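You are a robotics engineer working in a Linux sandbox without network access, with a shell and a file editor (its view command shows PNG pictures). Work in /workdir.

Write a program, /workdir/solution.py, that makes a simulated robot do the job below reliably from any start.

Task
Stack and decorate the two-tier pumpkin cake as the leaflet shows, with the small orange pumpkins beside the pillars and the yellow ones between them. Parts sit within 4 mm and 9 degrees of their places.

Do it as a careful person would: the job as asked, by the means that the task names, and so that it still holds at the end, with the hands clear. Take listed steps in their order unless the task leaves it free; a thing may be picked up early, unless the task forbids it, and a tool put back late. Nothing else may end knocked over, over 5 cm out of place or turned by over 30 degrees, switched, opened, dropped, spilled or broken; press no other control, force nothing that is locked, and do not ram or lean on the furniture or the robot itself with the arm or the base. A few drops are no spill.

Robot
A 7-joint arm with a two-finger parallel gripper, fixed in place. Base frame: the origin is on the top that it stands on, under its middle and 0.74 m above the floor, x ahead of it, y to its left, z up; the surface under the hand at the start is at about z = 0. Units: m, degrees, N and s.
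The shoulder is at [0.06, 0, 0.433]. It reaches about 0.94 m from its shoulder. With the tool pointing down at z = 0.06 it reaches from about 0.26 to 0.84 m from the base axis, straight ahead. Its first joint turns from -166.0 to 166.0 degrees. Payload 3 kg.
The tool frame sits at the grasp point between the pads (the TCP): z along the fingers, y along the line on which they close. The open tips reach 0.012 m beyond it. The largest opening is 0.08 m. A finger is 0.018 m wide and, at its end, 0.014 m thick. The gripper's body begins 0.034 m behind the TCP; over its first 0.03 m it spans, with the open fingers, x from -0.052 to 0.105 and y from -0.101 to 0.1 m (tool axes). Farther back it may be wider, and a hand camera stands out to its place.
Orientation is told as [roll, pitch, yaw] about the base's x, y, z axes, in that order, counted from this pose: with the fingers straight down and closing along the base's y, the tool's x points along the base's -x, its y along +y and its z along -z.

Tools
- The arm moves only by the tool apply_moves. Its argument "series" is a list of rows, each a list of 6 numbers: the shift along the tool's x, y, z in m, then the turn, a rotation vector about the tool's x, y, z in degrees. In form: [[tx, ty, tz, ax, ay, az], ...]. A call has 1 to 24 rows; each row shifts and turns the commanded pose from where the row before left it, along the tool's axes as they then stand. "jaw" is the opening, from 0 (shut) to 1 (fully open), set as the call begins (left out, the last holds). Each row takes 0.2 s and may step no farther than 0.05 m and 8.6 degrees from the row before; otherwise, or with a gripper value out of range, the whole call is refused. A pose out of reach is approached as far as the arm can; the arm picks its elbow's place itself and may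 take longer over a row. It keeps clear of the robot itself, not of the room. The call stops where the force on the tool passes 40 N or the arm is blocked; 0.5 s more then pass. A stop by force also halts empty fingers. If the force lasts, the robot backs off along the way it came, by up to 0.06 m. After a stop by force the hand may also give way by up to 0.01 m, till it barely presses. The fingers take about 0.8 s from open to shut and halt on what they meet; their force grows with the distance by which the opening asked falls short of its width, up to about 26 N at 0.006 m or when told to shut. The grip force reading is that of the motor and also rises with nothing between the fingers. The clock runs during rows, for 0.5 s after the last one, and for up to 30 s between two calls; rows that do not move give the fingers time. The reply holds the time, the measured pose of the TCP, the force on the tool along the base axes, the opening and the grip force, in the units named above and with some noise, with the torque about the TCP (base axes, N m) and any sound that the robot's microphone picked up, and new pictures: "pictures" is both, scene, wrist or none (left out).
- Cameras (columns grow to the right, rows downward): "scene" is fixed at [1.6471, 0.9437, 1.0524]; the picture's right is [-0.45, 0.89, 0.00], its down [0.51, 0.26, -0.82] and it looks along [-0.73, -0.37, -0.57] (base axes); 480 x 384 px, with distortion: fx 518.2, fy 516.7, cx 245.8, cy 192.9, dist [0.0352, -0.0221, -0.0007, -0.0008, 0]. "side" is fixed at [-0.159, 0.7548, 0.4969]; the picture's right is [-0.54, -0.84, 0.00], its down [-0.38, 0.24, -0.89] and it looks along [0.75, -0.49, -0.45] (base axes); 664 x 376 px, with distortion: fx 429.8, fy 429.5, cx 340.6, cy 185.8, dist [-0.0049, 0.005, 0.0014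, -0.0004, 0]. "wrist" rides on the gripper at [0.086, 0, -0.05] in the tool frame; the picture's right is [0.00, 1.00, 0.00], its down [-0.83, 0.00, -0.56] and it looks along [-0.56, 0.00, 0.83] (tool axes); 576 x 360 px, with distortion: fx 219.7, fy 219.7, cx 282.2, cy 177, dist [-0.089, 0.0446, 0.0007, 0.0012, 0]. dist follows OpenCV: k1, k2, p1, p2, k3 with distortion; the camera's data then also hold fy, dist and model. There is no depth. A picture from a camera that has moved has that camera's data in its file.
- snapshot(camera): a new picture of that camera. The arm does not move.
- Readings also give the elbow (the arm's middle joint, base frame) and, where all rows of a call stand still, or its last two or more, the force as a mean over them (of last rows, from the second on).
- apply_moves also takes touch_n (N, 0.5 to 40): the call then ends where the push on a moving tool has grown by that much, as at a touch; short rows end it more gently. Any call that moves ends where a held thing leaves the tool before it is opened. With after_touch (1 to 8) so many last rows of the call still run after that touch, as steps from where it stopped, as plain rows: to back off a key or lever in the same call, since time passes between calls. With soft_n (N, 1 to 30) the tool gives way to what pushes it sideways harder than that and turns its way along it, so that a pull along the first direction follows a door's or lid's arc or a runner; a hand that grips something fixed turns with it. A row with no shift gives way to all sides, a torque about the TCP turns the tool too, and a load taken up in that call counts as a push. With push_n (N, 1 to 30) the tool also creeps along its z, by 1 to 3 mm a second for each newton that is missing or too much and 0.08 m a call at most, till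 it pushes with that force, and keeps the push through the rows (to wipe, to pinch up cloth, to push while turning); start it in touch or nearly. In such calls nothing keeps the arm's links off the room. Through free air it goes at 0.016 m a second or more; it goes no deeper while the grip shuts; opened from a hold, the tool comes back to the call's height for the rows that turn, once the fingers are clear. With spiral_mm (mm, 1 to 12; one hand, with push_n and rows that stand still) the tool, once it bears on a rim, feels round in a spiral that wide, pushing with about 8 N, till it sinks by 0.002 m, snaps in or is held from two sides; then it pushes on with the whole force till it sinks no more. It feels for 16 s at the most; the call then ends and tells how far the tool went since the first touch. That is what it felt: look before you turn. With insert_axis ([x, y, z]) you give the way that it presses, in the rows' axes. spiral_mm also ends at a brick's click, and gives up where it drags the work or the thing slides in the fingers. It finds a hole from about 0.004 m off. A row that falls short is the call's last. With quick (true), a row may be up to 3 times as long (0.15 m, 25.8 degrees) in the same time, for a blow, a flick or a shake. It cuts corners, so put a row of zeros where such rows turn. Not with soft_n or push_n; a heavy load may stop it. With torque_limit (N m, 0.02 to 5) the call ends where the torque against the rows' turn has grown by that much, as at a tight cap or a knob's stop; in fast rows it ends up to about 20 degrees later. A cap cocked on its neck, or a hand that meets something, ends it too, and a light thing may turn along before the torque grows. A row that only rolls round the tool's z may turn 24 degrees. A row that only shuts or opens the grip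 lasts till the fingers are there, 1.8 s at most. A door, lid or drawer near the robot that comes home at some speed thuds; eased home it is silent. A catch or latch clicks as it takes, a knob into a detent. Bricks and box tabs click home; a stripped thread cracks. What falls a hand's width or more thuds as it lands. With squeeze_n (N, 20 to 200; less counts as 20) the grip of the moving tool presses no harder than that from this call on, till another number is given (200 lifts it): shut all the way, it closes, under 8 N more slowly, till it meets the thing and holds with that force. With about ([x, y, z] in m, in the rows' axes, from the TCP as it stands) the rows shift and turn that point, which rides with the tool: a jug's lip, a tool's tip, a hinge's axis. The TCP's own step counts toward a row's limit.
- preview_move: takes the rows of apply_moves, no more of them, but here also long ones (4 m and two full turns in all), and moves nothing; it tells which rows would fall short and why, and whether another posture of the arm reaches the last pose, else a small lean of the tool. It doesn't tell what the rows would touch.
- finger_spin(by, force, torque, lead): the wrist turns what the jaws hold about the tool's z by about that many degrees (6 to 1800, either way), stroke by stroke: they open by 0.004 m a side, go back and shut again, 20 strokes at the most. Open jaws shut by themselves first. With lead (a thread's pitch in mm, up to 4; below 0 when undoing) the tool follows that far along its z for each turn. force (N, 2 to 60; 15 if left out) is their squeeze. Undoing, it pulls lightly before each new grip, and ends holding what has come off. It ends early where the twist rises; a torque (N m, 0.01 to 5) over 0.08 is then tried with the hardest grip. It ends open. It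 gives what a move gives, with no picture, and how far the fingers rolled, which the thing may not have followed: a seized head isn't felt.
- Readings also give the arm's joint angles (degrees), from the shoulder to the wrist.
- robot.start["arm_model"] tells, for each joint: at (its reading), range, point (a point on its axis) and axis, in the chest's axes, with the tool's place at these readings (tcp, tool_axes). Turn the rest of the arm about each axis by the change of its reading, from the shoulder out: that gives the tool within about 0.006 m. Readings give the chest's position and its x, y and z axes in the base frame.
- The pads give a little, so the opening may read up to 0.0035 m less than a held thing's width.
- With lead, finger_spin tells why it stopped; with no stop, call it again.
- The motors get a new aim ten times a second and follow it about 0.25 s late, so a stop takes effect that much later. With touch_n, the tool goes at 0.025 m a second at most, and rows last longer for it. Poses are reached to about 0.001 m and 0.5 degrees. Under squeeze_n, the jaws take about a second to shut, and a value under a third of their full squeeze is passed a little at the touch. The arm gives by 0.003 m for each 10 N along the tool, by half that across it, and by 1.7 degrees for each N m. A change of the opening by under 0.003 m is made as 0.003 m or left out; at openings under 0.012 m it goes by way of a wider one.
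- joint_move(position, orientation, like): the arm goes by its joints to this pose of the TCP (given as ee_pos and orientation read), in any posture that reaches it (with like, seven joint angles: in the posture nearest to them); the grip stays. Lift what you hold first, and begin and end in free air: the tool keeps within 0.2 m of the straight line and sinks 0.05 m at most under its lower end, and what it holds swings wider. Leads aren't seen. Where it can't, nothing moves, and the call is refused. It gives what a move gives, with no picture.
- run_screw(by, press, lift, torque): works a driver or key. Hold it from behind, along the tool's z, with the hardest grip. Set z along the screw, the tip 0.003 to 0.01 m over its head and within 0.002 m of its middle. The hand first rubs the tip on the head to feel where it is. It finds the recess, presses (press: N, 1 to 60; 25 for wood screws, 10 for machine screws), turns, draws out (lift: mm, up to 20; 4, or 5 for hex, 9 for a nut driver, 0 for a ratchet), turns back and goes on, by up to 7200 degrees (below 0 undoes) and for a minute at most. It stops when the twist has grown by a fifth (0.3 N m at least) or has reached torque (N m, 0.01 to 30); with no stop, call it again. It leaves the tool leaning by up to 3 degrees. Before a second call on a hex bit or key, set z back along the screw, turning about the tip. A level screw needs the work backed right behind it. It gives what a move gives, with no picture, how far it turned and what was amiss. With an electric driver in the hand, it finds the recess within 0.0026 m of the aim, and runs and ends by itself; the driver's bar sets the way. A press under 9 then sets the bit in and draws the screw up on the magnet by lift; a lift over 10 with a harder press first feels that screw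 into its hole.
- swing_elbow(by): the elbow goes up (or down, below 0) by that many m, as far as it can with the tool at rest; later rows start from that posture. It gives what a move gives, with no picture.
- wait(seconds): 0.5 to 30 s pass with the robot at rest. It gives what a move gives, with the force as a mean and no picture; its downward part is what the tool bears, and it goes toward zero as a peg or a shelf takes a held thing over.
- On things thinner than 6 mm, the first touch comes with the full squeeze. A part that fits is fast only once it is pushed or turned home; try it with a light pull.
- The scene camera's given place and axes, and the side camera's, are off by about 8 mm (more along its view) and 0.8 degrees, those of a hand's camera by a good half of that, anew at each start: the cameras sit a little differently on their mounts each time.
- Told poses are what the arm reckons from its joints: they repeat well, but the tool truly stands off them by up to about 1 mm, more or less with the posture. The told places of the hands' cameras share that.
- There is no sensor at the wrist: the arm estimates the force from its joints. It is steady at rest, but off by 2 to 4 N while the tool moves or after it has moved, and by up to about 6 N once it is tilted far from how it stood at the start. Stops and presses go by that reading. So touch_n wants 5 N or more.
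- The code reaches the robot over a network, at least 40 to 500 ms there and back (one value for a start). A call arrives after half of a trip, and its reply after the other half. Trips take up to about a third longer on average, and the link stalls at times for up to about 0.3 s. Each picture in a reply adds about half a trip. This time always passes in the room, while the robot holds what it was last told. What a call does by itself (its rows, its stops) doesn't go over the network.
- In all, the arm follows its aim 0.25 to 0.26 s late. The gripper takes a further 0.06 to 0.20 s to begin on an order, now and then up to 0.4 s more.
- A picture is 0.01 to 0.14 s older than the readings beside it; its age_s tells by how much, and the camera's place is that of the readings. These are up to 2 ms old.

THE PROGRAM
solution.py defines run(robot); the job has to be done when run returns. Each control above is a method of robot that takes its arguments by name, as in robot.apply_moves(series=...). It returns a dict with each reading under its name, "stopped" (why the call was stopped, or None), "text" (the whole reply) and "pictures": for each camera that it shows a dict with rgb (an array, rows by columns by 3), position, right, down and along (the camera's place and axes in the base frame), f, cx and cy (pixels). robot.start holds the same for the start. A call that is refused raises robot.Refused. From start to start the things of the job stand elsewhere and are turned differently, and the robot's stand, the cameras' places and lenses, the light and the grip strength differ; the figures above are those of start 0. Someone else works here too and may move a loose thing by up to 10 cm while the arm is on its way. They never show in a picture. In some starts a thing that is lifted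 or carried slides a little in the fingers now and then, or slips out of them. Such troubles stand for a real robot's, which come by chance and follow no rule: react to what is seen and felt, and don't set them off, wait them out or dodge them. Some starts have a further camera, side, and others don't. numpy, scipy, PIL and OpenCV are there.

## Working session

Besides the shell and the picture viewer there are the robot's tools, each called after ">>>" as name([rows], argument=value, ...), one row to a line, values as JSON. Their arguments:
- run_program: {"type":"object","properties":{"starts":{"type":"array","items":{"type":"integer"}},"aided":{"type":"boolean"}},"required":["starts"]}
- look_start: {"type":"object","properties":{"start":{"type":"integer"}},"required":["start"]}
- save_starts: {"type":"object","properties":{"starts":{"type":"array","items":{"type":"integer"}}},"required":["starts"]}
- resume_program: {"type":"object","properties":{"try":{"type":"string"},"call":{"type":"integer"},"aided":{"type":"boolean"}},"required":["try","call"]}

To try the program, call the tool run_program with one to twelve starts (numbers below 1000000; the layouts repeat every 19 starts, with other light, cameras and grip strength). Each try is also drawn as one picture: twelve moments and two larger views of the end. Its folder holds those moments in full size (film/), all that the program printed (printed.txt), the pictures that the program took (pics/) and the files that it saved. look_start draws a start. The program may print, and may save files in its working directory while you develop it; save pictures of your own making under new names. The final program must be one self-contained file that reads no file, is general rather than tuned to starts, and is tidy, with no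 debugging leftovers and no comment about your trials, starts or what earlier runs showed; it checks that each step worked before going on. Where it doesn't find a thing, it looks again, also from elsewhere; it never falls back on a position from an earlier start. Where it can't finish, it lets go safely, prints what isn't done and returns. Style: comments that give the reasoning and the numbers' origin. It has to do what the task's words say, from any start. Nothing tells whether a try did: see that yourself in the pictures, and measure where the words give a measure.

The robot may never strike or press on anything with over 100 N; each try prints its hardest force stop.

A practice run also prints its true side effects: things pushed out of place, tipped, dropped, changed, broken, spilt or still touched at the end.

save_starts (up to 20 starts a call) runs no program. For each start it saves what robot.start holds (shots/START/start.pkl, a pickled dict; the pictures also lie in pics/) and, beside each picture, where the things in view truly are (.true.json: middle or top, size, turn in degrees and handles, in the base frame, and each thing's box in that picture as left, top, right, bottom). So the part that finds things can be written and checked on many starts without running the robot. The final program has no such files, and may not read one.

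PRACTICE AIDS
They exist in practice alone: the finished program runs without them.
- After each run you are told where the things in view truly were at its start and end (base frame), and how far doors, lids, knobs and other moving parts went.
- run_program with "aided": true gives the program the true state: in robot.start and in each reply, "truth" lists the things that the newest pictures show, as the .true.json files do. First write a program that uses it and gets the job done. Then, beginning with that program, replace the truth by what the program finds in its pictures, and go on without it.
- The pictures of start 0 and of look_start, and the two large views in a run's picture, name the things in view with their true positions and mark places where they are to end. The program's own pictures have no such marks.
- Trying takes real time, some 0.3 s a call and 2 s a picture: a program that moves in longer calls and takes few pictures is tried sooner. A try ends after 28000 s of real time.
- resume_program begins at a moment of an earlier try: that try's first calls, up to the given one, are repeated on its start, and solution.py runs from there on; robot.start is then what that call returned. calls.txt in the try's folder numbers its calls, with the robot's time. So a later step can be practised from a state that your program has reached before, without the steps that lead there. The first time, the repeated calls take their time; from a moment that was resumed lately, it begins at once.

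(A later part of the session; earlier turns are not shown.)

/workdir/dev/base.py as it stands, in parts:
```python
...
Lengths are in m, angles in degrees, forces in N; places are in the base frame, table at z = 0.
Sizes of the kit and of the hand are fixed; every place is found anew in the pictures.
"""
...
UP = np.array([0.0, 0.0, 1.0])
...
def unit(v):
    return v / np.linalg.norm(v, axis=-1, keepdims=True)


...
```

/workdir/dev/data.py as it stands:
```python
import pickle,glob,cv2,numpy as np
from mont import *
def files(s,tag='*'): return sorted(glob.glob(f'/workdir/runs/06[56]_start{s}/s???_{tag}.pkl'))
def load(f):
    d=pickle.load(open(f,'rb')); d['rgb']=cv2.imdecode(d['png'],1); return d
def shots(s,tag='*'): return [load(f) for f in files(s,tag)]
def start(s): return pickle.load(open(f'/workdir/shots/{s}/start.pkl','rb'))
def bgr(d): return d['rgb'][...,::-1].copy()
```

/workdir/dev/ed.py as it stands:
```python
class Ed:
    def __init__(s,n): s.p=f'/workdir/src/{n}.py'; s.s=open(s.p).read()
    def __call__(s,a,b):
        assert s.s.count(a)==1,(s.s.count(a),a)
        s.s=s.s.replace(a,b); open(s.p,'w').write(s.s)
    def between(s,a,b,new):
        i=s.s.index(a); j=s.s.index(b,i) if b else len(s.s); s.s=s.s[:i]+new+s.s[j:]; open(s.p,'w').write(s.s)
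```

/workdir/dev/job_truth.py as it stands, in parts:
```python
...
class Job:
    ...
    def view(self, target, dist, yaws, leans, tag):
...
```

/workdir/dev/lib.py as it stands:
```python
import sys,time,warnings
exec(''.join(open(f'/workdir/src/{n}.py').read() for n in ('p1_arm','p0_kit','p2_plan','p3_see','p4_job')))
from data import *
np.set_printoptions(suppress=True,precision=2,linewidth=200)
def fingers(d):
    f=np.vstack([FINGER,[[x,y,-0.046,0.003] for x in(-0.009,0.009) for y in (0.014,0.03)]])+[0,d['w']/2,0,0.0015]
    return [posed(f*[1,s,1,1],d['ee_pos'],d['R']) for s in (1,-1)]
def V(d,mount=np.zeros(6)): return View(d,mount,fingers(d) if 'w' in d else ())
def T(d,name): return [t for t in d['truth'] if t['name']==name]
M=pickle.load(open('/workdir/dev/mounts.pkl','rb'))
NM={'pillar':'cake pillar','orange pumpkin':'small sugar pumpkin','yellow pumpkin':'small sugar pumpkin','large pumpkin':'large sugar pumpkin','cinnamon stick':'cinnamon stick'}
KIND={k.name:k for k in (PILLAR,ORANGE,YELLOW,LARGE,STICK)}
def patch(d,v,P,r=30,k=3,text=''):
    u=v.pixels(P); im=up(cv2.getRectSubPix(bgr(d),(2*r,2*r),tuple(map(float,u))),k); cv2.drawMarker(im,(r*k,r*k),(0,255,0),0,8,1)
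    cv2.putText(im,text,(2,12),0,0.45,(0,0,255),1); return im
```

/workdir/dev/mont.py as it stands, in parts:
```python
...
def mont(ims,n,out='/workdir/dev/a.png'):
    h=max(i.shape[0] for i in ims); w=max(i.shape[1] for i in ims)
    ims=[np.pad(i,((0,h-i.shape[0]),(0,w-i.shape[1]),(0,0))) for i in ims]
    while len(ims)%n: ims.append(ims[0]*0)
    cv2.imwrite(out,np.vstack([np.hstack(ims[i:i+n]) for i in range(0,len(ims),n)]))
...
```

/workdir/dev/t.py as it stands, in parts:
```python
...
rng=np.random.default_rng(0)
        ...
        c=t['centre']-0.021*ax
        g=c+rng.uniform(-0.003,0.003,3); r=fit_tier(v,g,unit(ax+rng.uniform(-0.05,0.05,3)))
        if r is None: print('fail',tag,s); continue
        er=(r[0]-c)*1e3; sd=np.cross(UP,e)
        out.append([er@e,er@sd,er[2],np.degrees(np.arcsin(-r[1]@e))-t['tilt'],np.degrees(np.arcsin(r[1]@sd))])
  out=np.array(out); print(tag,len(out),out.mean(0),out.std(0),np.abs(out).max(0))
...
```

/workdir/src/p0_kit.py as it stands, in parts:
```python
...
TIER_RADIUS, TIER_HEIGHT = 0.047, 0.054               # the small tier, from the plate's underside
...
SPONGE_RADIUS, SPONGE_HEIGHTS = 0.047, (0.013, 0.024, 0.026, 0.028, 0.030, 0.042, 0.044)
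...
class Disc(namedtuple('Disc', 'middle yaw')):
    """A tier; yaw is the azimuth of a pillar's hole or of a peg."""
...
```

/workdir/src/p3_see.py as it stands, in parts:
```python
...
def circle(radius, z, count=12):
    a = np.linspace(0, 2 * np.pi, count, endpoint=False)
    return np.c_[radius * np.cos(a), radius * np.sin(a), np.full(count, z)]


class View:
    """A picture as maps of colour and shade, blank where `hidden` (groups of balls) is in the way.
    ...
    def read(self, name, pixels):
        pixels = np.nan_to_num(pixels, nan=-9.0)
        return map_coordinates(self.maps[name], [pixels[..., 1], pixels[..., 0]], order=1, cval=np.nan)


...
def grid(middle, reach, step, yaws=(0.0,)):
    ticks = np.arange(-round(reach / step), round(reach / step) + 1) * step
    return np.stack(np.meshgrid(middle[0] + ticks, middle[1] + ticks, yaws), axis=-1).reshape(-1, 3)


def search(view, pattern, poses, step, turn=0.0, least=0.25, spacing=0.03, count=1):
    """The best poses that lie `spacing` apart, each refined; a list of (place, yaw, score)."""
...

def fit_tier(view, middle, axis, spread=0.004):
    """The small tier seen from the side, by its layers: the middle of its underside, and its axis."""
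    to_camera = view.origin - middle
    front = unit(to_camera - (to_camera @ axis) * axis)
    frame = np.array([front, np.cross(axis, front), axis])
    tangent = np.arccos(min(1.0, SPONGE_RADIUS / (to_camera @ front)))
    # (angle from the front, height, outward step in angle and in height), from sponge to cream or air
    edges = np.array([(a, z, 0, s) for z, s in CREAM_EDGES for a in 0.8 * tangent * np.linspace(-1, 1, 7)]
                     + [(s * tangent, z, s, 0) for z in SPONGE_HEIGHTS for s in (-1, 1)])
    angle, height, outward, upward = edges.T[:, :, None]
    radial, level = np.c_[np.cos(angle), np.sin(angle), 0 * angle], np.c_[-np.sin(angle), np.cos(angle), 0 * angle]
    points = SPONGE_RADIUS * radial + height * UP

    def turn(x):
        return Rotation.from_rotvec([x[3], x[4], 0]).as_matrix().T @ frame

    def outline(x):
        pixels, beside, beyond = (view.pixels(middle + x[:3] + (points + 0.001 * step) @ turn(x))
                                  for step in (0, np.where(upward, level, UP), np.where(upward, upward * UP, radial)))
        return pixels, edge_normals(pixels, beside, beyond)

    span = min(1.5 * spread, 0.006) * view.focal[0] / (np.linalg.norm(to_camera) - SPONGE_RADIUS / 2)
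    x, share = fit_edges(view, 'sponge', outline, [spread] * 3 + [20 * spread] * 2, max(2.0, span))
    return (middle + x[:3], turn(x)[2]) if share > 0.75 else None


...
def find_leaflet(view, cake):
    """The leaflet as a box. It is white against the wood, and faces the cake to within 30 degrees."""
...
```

View /workdir/dev/a.png

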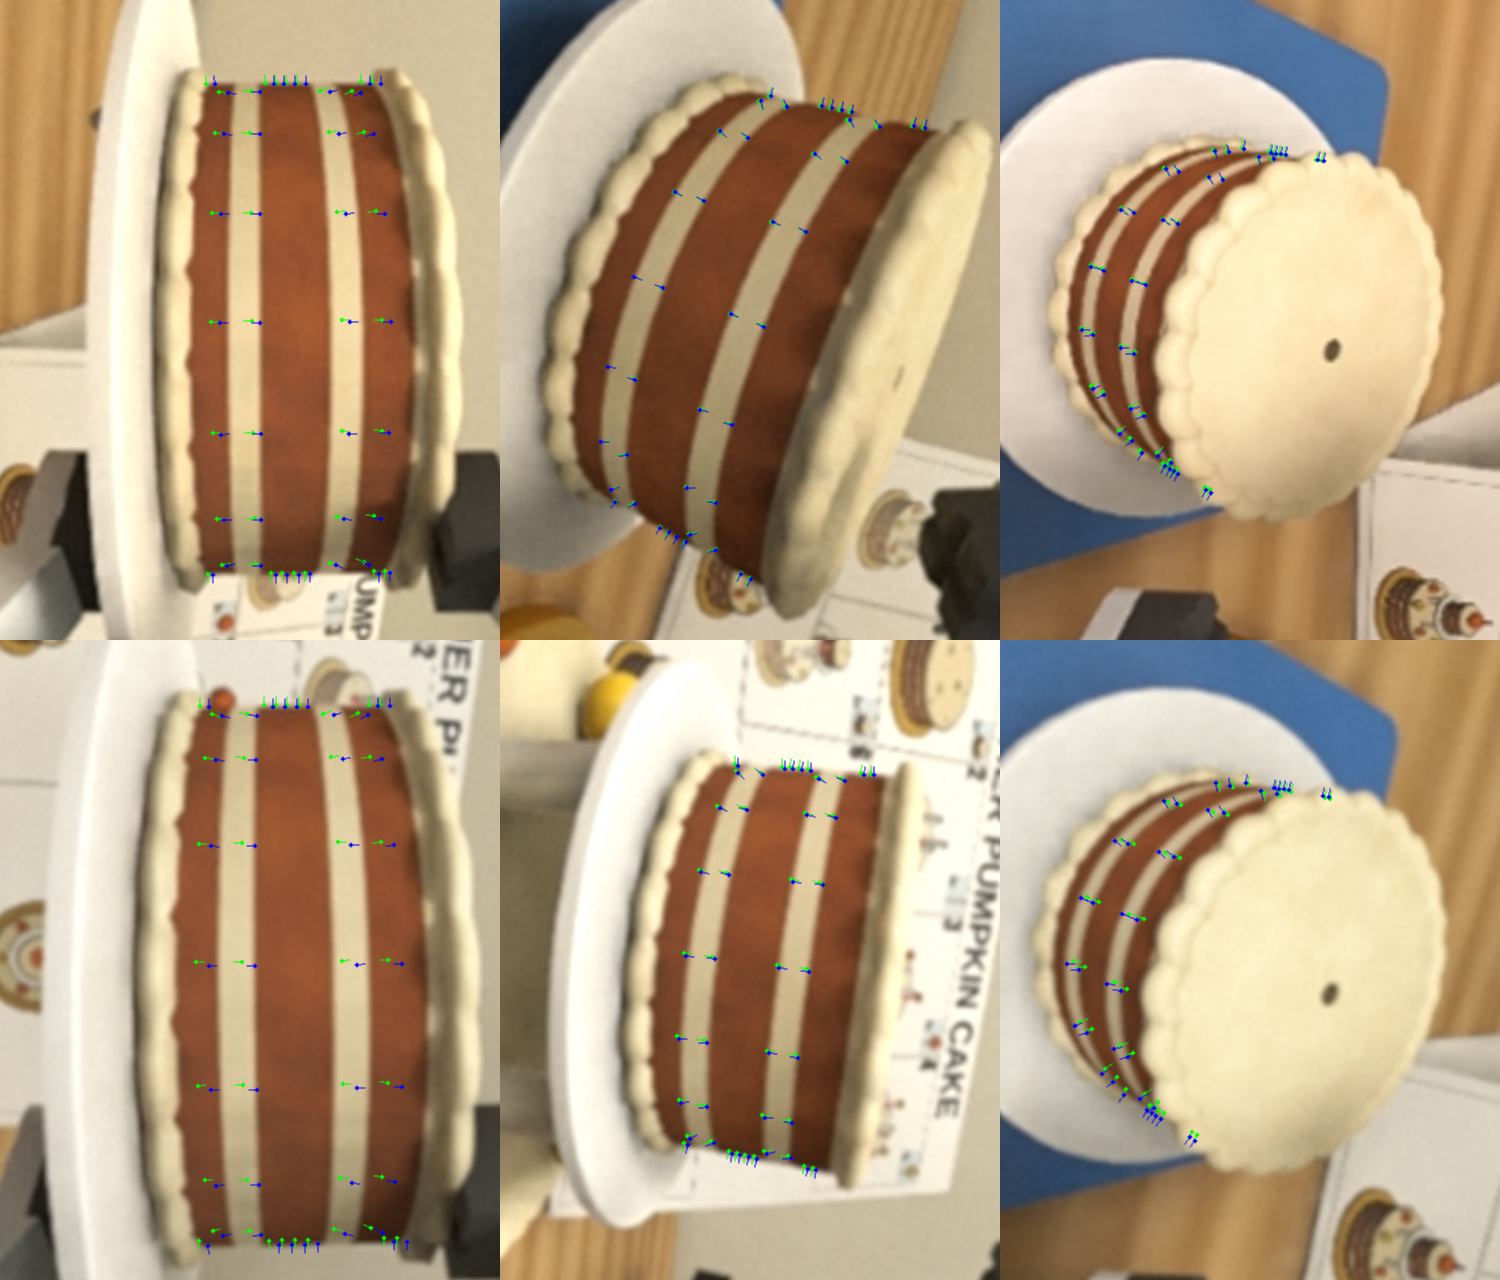

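```bash
cd /workdir/dev; python - <<'E'
from ed import *
e=Ed('p3_see')
e("def fit_tier(view, middle, axis, spread=0.004):","def fit_tier(view, middle, axis, spread=0.004, squashed=0.0):")
e('''    points = SPONGE_RADIUS * radial + height * UP
''','')
e('''        pixels, beside, beyond = (view.pixels(middle + x[:3] + (points + 0.001 * step) @ turn(x))''','''        points = SPONGE_RADIUS * radial + (height - (squashed + x[5]) * (height - TIER_HEIGHT / 2)) * UP
        pixels, beside, beyond = (view.pixels(middle + x[:3] + (points + 0.001 * step) @ turn(x))''')
e("[20 * spread] * 2, max(2.0, span))","[20 * spread] * 2 + [0.001 + squashed / 3], max(2.0, span))")
e("turn(x)[2]) if share","turn(x)[2], x[5] + squashed) if share")
s=open('t.py').read()
s=s.replace("unit(ax+rng.uniform(-0.05,0.05,3)))","unit(ax+rng.uniform(-0.05,0.05,3)),squashed=0.15*(tag in ('tierup','tierover','tierlow')))").replace("np.degrees(np.arcsin(r[1]@sd))]","np.degrees(np.arcsin(r[1]@sd)),r[2]]")
open('t.py','w').write(s)
E
python t.py
```

```text
fail pretier 9
fail pretier 10
fail pretier 11
pretier 10 [ 0.25  0.01  1.94 -0.71 -0.53 -0.  ] [0.93 0.64 1.32 0.26 0.34 0.  ] [1.97 1.08 3.59 1.06 1.   0.  ]
fail tier1 2
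tier1 12 [-0.01  0.36  0.85 -0.42 -0.27  0.  ] [0.97 0.71 0.39 0.15 0.14 0.  ] [1.8  1.84 1.3  0.7  0.5  0.  ]
tierup 11 [ 0.22 -0.08  0.44 -0.16  0.08  0.22] [0.74 0.49 0.54 0.24 0.18 0.01] [1.28 1.06 1.48 0.7  0.37 0.23]
fail tierover 8
tierover 10 [ 0.22  0.27  0.34 -0.22  0.05  0.22] [0.79 0.68 0.34 0.24 0.09 0.01] [2.09 1.48 0.95 0.66 0.27 0.23]
tierlow 11 [-0.09  0.23  0.5  -0.18  0.05  0.22] [0.99 0.69 0.37 0.23 0.08 0.01] [1.99 1.41 1.16 0.63 0.2  0.23]
tierdone 11 [-0.75  0.5   0.73 -0.31 -0.11  0.  ] [0.87 0.71 0.41 0.12 0.13 0.  ] [2.02 1.81 1.19 0.56 0.35 0.  ]
0 (array([-0.32, -0.04]), np.float64(0.3)) [-0.16 -0.21] (array([ 0.46, -0.03,  0.12]), array([[ 0.01,  1.  ,  0.01],
       [-0.86,  0.01, -0.51],
       [-0.51,  0.  ,  0.86]]), array([0.03, 0.21, 0.15]), np.float64(0.9720249650917223)) 0.2 1.0
1 (array([ 0.15, -0.49]), np.float64(-0.4)) [ 0.33 -0.25] (array([ 0.71, -0.5 ,  0.12]), array([[ 0.72,  0.55,  0.42],
       [-0.47,  0.83, -0.28],
       [-0.51,  0.  ,  0.86]]), array([0.03, 0.21, 0.15]), np.float64(0.7271191910232183)) 0.1 0.7
2 (array([0.31, 0.64]), np.float64(-0.5)) [0.43 0.6 ] (array([ 0.41, -0.04,  0.12]), array([[-0.12,  0.99, -0.07],
       [-0.85, -0.14, -0.5 ],
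       [-0.51,  0.  ,  0.86]]), array([0.03, 0.21, 0.15]), np.float64(1.0)) 0.1 0.7
3 (array([-0.41,  1.81]), np.float64(-0.2)) [-0.14  1.53] (array([ 0.49, -0.03,  0.12]), array([[ 0.07,  1.  ,  0.04],
       [-0.86,  0.08, -0.51],
       [-0.51,  0.  ,  0.86]]), array([0.03, 0.21, 0.15]), np.float64(1.0)) 0.1 0.7
4 (array([ 0.54, -0.9 ]), np.float64(-0.1)) [ 0.51 -0.99] (array([ 0.51, -0.04,  0.12]), array([[-0.05,  1.  , -0.03],
       [-0.86, -0.06, -0.51],
       [-0.51,  0.  ,  0.86]]), array([0.03, 0.21, 0.15]), np.float64(0.9691603355147131)) 0.1 0.7
5 (array([-1.12, -0.24]), np.float64(0.3)) [-1.34 -0.58] (array([ 0.49, -0.04,  0.12]), array([[-0.05,  1.  , -0.03],
       [-0.86, -0.06, -0.51],
       [-0.51,  0.  ,  0.86]]), array([0.03, 0.21, 0.15]), np.float64(1.0)) 0.1 0.7
6 (array([0.51, 0.28]), np.float64(0.3)) [0.58 0.12] (array([-0.7 , -4.85, -0.31]), np.float64(0.6), np.float64(0.98)) 0.1 1.1
7 (array([-0.12, -0.54]), np.float64(0.3)) [-0.01 -0.37] (array([ 0.43, -0.04,  0.12]), array([[ 0.09,  0.99,  0.05],
       [-0.86,  0.1 , -0.5 ],
       [-0.51,  0.  ,  0.86]]), array([0.03, 0.21, 0.15]), np.float64(1.0)) 0.2 1.2
8 (array([ 0.82, -0.84]), np.float64(-0.1)) [ 0.94 -1.  ] (array([ 0.45, -0.03,  0.12]), array([[-0.03,  1.  , -0.02],
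       [-0.86, -0.03, -0.51],
       [-0.51,  0.  ,  0.86]]), array([0.03, 0.21, 0.15]), np.float64(0.9424392246385485)) 0.2 1.7
9 (array([0.38, 0.42]), np.float64(0.5)) [0.35 0.16] (array([ 0.25, -0.37,  0.12]), array([[-0.53,  0.79, -0.31],
       [-0.68, -0.62, -0.4 ],
       [-0.51,  0.  ,  0.86]]), array([0.03, 0.21, 0.15]), np.float64(0.9961540072798162)) 0.1 0.7
10 (array([ 0.8 , -0.32]), np.float64(0.4)) [ 0.87 -0.43] (array([ 0.45, -0.03,  0.12]), array([[ 0.03,  1.  ,  0.02],
       [-0.86,  0.04, -0.51],
       [-0.51,  0.  ,  0.86]]), array([0.03, 0.21, 0.15]), np.float64(1.0)) 0.1 0.7
11 (array([-0.69, -0.7 ]), np.float64(0.6)) [-0.71 -1.12] (array([ 0.45, -0.03,  0.12]), array([[-0.02,  1.  , -0.01],
       [-0.86, -0.02, -0.51],
       [-0.51,  0.  ,  0.86]]), array([0.03, 0.21, 0.15]), np.float64(0.9999475786998646)) 0.1 0.7
12 (array([-0.61,  0.48]), np.float64(0.3)) [-0.54  0.33] (array([ 0.48, -0.08,  0.12]), array([[-0.04,  1.  , -0.02],
       [-0.86, -0.04, -0.51],
       [-0.51,  0.  ,  0.86]]), array([0.03, 0.21, 0.15]), np.float64(1.0)) 0.1 0.6
```

```bash
cd /workdir/dev; cat > t2.py <<'E'
from lib import *
warnings.simplefilter('ignore')
ims=[]
def draw(im,v,l,col):
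    if not l: return
    c,R,h=l[:3]; P=[c+R@(h*[-1,a,b]) for a,b in ((-1,-1),(1,-1),(1,1),(-1,1))]
    for a,b in zip(P,P[1:]+P[:1]):
        for u in v.pixels(np.linspace(a,b,60)):
            if np.isfinite(u).all(): cv2.circle(im,(int(u[0]),int(u[1])),1,col,-1)
for s in range(19):
    st=start(s); p=st['pictures']['scene']; v=View(p); f=search(v,CAKE_PATTERN,grid([0.3,0],0.75,0.02),0.02)[0]
    l=find_leaflet(v,Disc(f[0],0)); im=bgr(p); draw(im,v,l,(0,255,0)); cv2.putText(im,f'{s} {l and round(l[3],2)}',(2,14),0,0.5,(0,0,255),1); ims.append(im[20:300,40:400])
d=shots(1,'high')[0]; v=V(d); l=find_leaflet(v,Disc(np.array([0.474,-0.184,0]),0)); im=bgr(d); draw(im,v,l,(0,255,0)); ims.append(cv2.resize(im,(360,225)))
mont(ims,5)
E
python t2.py
```

```text
(no output)
```

View /workdir/dev/a.png

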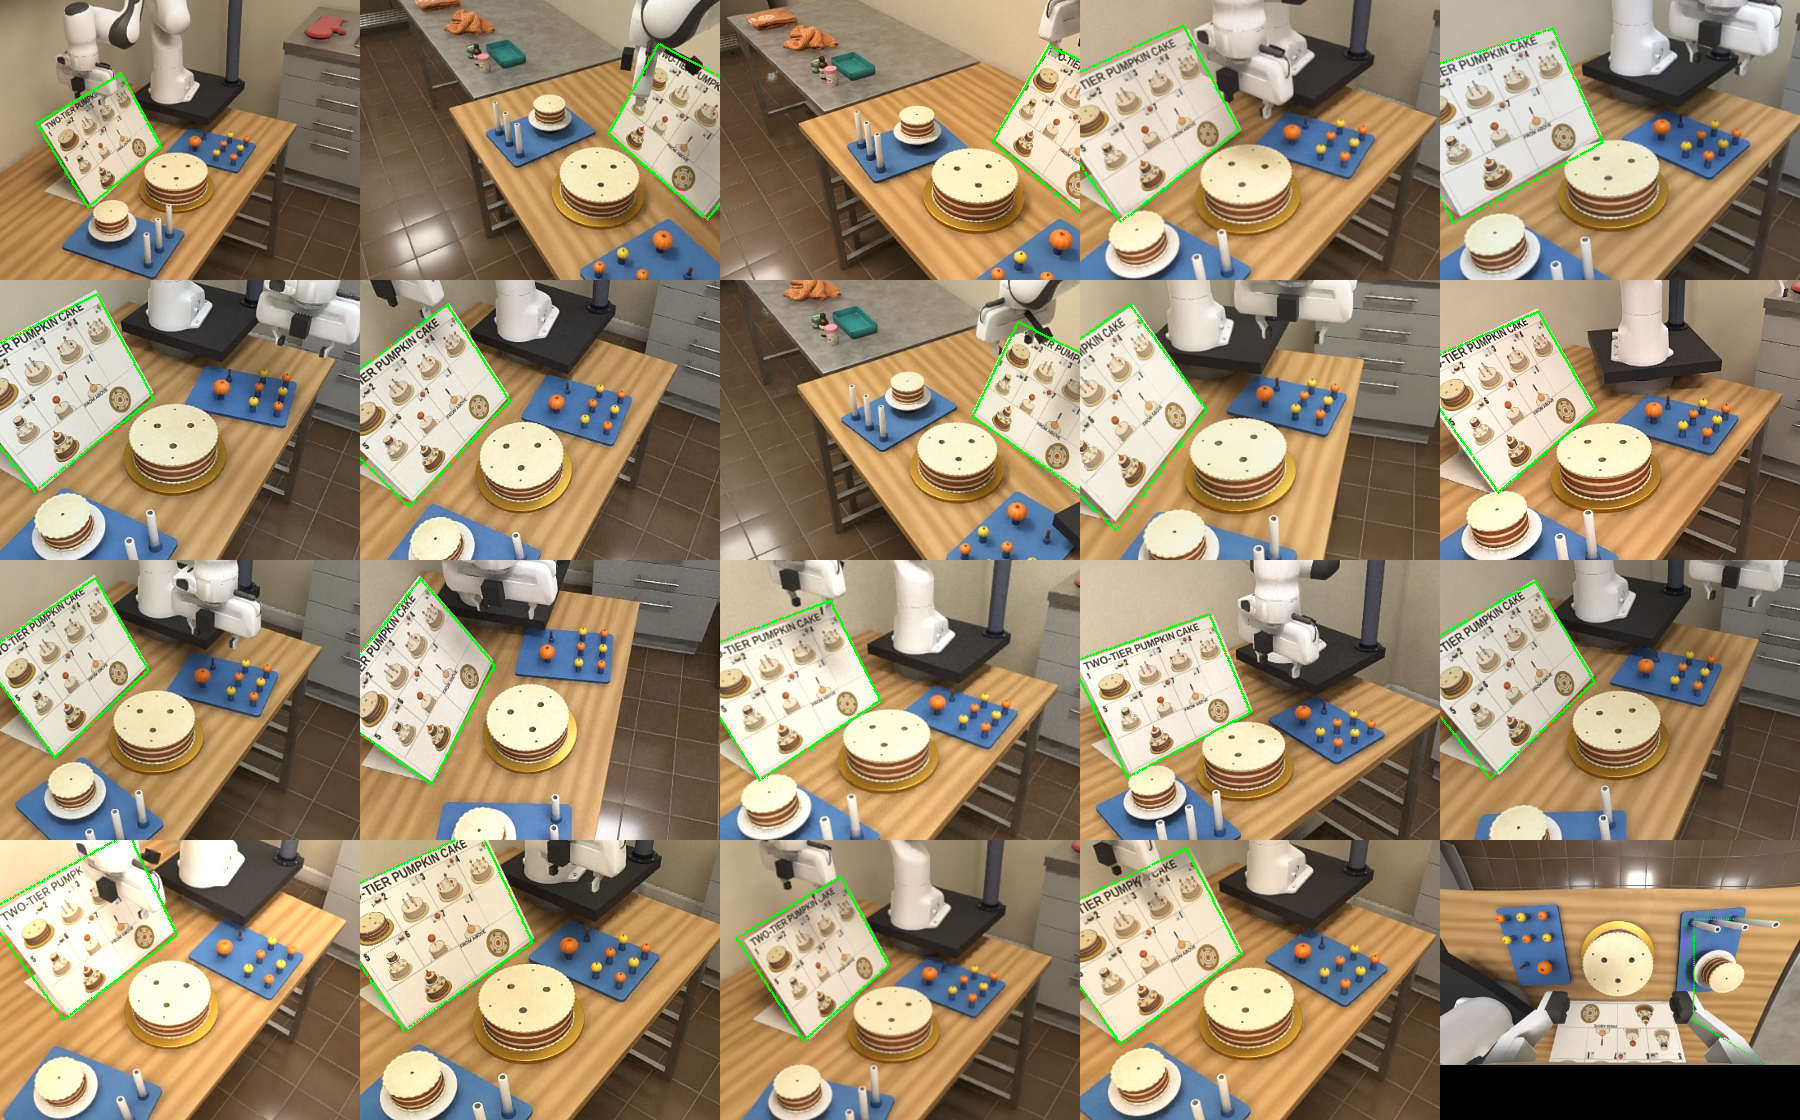

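```bash
cd /workdir; cat runs/06[56]*/printed.txt | grep -oE "(the |The |stopped|force|touch|held thing)[a-zA-Z ,0-9.:'-]{10,}" | sed 's/[0-9.]\+/N/g' | sort | uniq -c | sort -rn | head; tail -12 runs/066_start1/printed.txt | cut -c1-330; tail -8 runs/066_start1/calls.txt | cut -c1-250; grep -h sunk runs/066_start2/printed.txt; grep -h "^pick" runs/066_start3/printed.txt
```

```text
      1 the held thing left the tool
      1 the commanded pose is now the measured one w N 
      1 the commanded pose is now the measured one
      1 stopped in row N: the held thing left the tool
   CHANGE large sugar pumpkin [0.475, -0.183, 0.246] 167.0 -> [0.476, -0.183, 0.217] 167.0 0 t 430.6
   over ([-0.1, 0.3, -0.9], 0)
   probe 0 0 ['0.3/0.5', '1.4/0.6', '0.1/0.2', '0.4/-0.3', '0.4/0.2']
   sunk None [1.5 0.4 0.5] -18.6
   CHANGE large sugar pumpkin [0.476, -0.183, 0.217] 167.0 -> [0.476, -0.184, 0.186] 167.0 0 t 443.9
   done (array([1., 0.]), [0.159, 0.213], 0) t 443.9
   CHANGE cinnamon stick [0.235, 0.029, 0.032] 137.0 -> [0.267, 0.032, 0.087] 137.0 0 t 458.4
pick cinnamon stick [  8  23   0 157   2  40   0] w 0.0056 0.0056 30.0 None ([0.3, 0.5, 0.2], 0) t 458.4
   CHANGE cinnamon stick [0.267, 0.032, 0.087] 137.0 -> [0.35, 0.006, 0.015] -102.0 90 t 463.2
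 set [-11  14   0 125 -31  72 -32] the held thing left the tool; the commanded pose is now the measured one w 0.0 ([-153.3, 7.0, 197.1], 90)
TROUBLE lost
[('cake pillar', [0.518, -0.195, 0.07], 0), ('cake pillar', [0.462, -0.141, 0.07], 1), ('cake pillar', [0.443, -0.216, 0.07], 0), ('small sugar pumpkin', [0.552, -0.205, 0.08], 0), ('small sugar pumpkin', [0.532, -0.127, 0.08], 0), ('small sugar pumpkin', [0.416, -0.241, 0.08], 0), ('small sugar pumpkin', [0.396, -0.163, 0.08], 
330 455.3 s apply_moves
331 456.5 s apply_moves
332 457.7 s apply_moves
333 458.4 s apply_moves
334 461.3 s joint_move
335 462.4 s joint_move
336 463.2 s apply_moves
337 463.4 s snapshot
   sunk None [-1.2 -1.3  3.1] -65.2
   sunk None [-1.  -1.8 -1.5] -65.2
   sunk None [ 0.6 -1.6 -2.4] -64.8
   sunk None [ 0.9 -1.6  2.4] -19.5
   sunk None [-0.5 -1.3  1.4] -18.9
   sunk None [-1.3 -1.1  2.3] -18.3
   sunk None [-0.1 -2.4  0.8] -19.5
   sunk None [ 0.9 -1.8  0.6] -19.1
   sunk None [ 1.3 -1.   0.9] -18.9
   sunk None [ 1.7 -2.2 -0.3] -18.8
   sunk None [ 2.2 -2.2 -1. ] -13.0
pick pillar [ 33  41  -1 102 -18  25  49] w 0.0152 0.0152 43.9 None ([-0.9, 0.1, 0.5], 0) t 35.2
pick pillar [ 31  49   0  86 -14  32  42] w 0.0152 0.0152 44.5 None ([-0.2, -0.1, 0.6], 0) t 71.0
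pick pillar [ 26  62   0  62  12  44 -42] w 0.0152 0.0152 44.4 None ([0.4, -0.2, 0.8], 0) t 111.3
pick orange pumpkin [ 67  26   0 140 -28  26 -27] w 0.024 0.024 43.8 None ([0.0, -0.2, 0.2], 0) t 150.4
pick orange pumpkin [ 67  19  -1 155 -51  18 -18] w 0.024 0.024 43.9 None ([0.8, 0.2, -0.4], 0) t 187.2
pick orange pumpkin [ 82  22   0 147  -5  25  -4] w 0.0236 0.0236 44.1 None ([-0.1, -0.5, 0.6], 0) t 220.6
pick yellow pumpkin [ 72  24   0 142  -1  28  -1] w 0.024 0.024 44.1 None ([-0.1, 0.4, -0.3], 0) t 255.8
pick yellow pumpkin [ 59  23   0 145  -1  26  -1] w 0.0236 0.0236 44.0 None ([-0.9, -0.6, 0.4], 0) t 288.4
pick yellow pumpkin [ 75  20   0 152  11  29   4] w 0.0236 0.0236 43.6 None ([0.1, 0.1, -0.2], 0) t 319.6
pick large pumpkin [ 51  20   0 152  -7  33  -2] w 0.0428 0.0428 43.4 None ([-0.1, 0.1, -0.5], 0) t 404.5
pick cinnamon stick [ 44  24   0 155  43  41   1] w 0.0044 0.0044 43.3 None ([0.7, -0.7, 0.9], 2) t 439.7
```

```bash
cd /workdir; grep -h -iE "stop" runs/0[3-8]*/calls.txt | sed 's/[-0-9.]\+/N/g' | grep -oiE "stop.*" | cut -c1-120 | sort | uniq -c | sort -rn | head -20; python - <<'E'
import pickle
s=pickle.load(open('shots/1/start.pkl','rb')); print(s.keys()); print(s['pictures'].keys(), s['pictures']['scene'].keys())
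import numpy as np
for i in range(19):
    s=pickle.load(open(f'shots/{i}/start.pkl','rb')); print(i,s['ee_pos'],s['orientation'],list(s['pictures']))
E
```

```text
dict_keys(['stopped', 'text', 'clock', 'ee_pos', 'orientation', 'contact_force', 'moment', 'grip_width', 'grip_force', 'joint angles', 'elbow', 'chest position', 'chest axes', 'pictures', 'arm_model'])
dict_keys(['scene', 'wrist', 'side']) dict_keys(['position', 'right', 'down', 'along', 'f', 'cx', 'cy', 'fy', 'dist', 'model', 'age_s', 'rgb'])
0 [0.5078, -0.0248, 0.2907] [0.0, -0.1, 0.1] ['scene', 'wrist', 'side']
1 [0.4035, -0.2232, 0.3134] [0.0, 0.1, 0.1] ['scene', 'wrist', 'side']
2 [0.4602, -0.0049, 0.3286] [0.0, 0.0, 0.0] ['scene', 'wrist', 'side']
3 [0.4807, 0.2869, 0.2751] [0.0, 0.0, 0.0] ['scene', 'wrist', 'side']
4 [0.3443, 0.4222, 0.3168] [0.0, -0.1, 0.0] ['scene', 'wrist', 'side']
5 [0.2898, 0.4676, 0.2751] [0.0, 0.0, 0.2] ['scene', 'wrist', 'side']
6 [0.4085, -0.0393, 0.3549] [0.0, 0.0, 0.0] ['scene', 'wrist', 'side']
7 [0.4659, 0.1053, 0.332] [0.0, 0.1, 0.0] ['scene', 'wrist', 'side']
8 [0.4274, 0.3617, 0.33] [0.0, 0.0, 0.0] ['scene', 'wrist', 'side']
9 [0.4515, 0.2418, 0.3756] [0.0, 0.1, 0.0] ['scene', 'wrist', 'side']
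10 [0.3857, 0.3829, 0.3263] [0.0, 0.0, 0.0] ['scene', 'wrist', 'side']
11 [0.4301, 0.2253, 0.371] [0.1, 0.0, -0.1] ['scene', 'wrist', 'side']
12 [0.4566, -0.0029, 0.3407] [0.0, 0.0, 0.0] ['scene', 'wrist', 'side']
13 [0.4364, 0.3504, 0.3215] [0.0, 0.0, 0.0] ['scene', 'wrist', 'side']
14 [0.2133, 0.4358, 0.2964] [0.0, 0.0, 0.0] ['scene', 'wrist', 'side']
15 [0.4661, 0.1072, 0.3027] [0.0, 0.0, 0.0] ['scene', 'wrist', 'side']
16 [0.3477, 0.2869, 0.3152] [0.0, 0.0, 0.0] ['scene', 'wrist', 'side']
17 [0.5032, -0.0239, 0.3709] [0.0, 0.0, 0.0] ['scene', 'wrist', 'side']
18 [0.4824, -0.0571, 0.2839] [-0.1, -0.1, 0.0] ['scene', 'wrist', 'side']
```

```bash
cd /workdir/dev; cat > t2.py <<'E'
from lib import *
ims=[]
for s in (3,4,6):
  for tag in ('over',):
    Q=shots(s,tag)
    for i in (0,3,6,9,10):
        d=Q[i]; k=KIND[d['kind']]; v=V(d,M[s]); im=up(bgr(d),3)
        for h in (0,k.top-k.foot):
            u=v.pixels(d['ee_pos']+d['R']@(d['tip']+h*d['axis'])); cv2.drawMarker(im,tuple(int(x) for x in u*3+1),(0,255,0),0,10,1)
        ims.append(im[450:1080,670:1030])
mont(ims,5)
im=cv2.imread('a.png'); cv2.imwrite('a.png',cv2.resize(im,None,fx=0.75,fy=0.75,interpolation=cv2.INTER_AREA))
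E
python t2.py
```

```text
Traceback (most recent call last):
  File "/workdir/dev/t2.py", line 7, in <module>
    d=Q[i]; k=KIND[d['kind']]; v=V(d,M[s]); im=up(bgr(d),3)
      ~^^^
IndexError: list index out of range
```

View /workdir/dev/a.png

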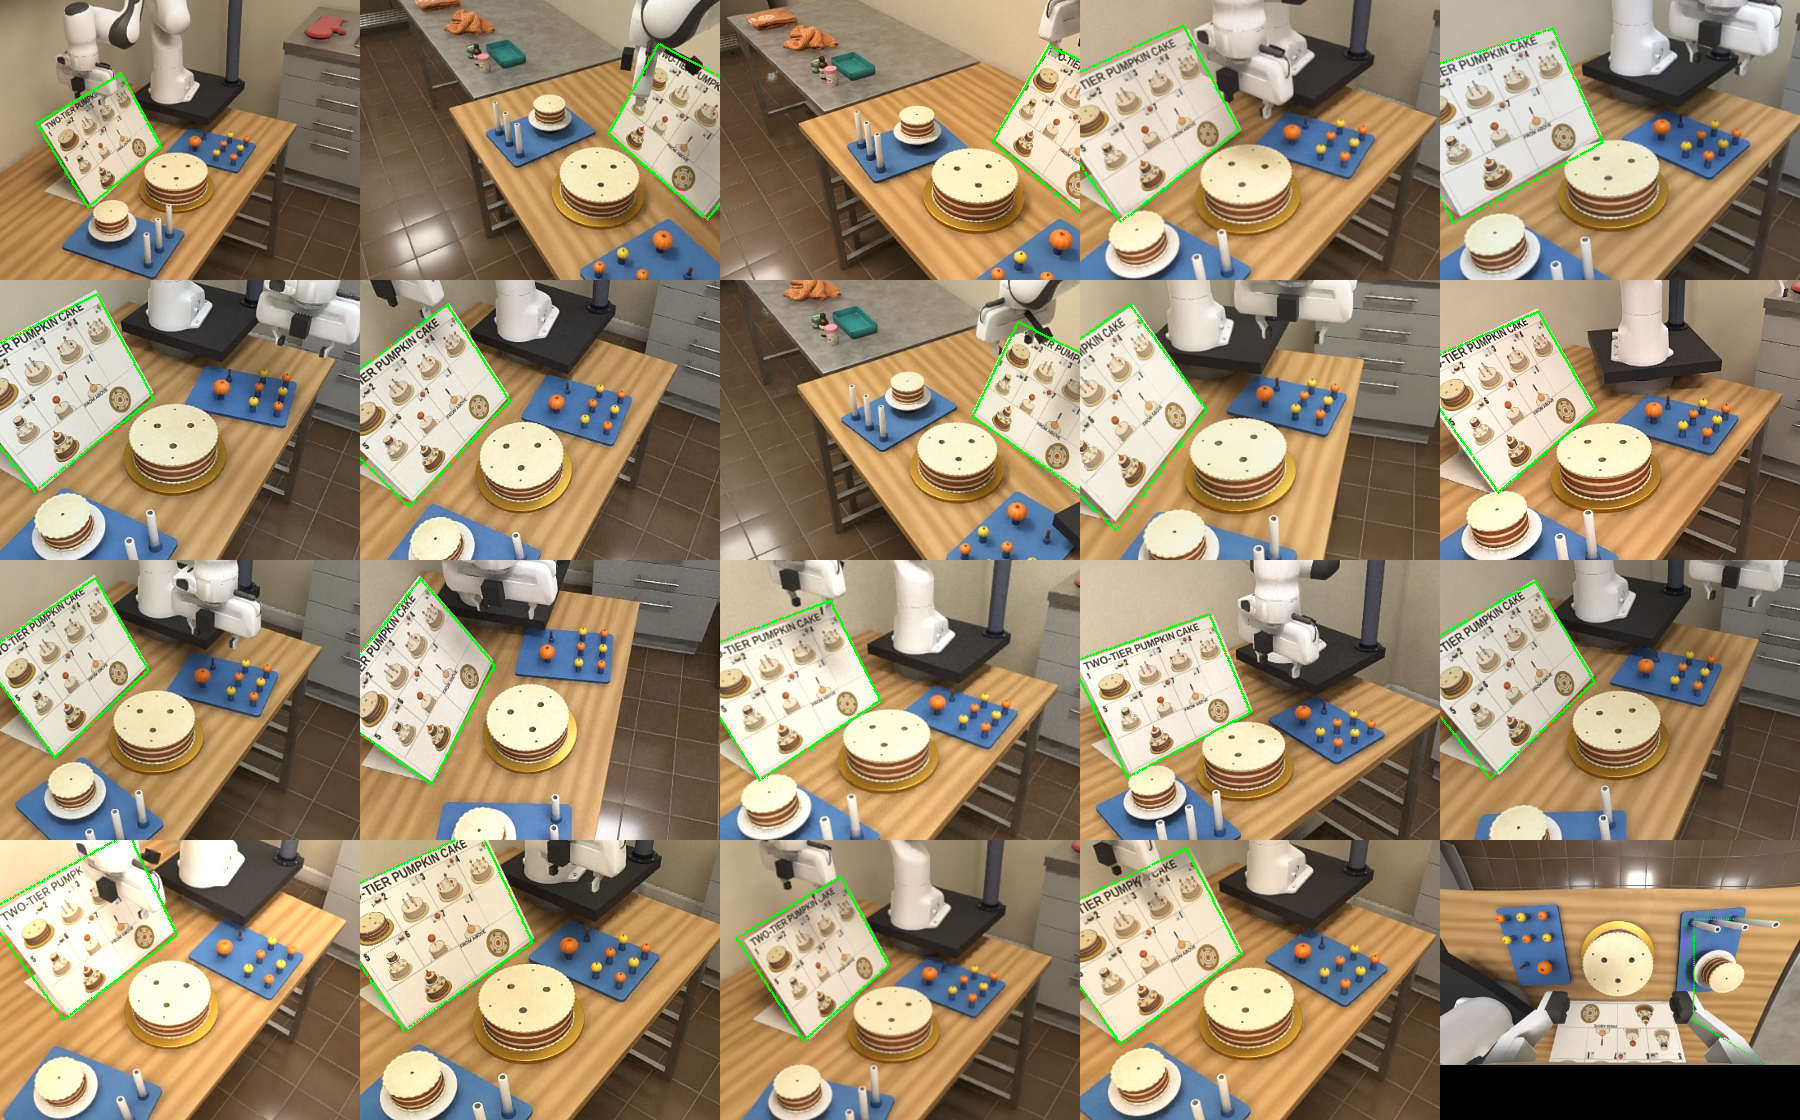

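```bash
cd /workdir/dev; for s in 0 1 2 3 4 5 6 7 8 9 10 11 12; do echo -n "$s:$(ls ../runs/06[56]_start$s/*_over.pkl | wc -l) "; done; tail -4 ../runs/066_start6/printed.txt | cut -c1-200; tail -4 ../runs/066_start4/printed.txt | cut -c1-200; sed -i 's/for s in (3,4,6)/for s in (3,2)/' t2.py; python t2.py
```

```text
0:11 1:10 2:11 3:11 4:10 5:11 6:11 7:11 8:11 9:10 10:11 11:10 12:10    probe 0 0 ['-0.5/0.8', '-0.9/0.3', '-0.7/0.5', '-0.4/0.1', '-0.4/0.7']
   sunk None [-0.6 -1.1 -1.9] -12.8
   CHANGE cinnamon stick [0.466, 0.254, 0.242] 131.0 -> [0.466, 0.255, 0.22] 135.0 0 t 528.7
   done (array([0., 0.]), [0.2, 0.24], 0) t 528.7
   CHANGE cinnamon stick [0.148, 0.258, 0.087] 177.0 -> [0.464, 0.275, 0.264] -177.0 0 t 529.1
 set [ 44  19   0 118 -28  76 -31] None w 0.0035 ([-0.6, 1.1, 0.2], 0)
TROUBLE lost
[('cake pillar', [0.503, 0.278, 0.07], 0), ('cake pillar', [0.426, 0.277, 0.07], 0), ('cake pillar', [0.464, 0.21, 0.07], 0), ('small sugar pumpkin', [0.534, 0.295, 0.08], 0), ('small sugar pumpkin', 
```

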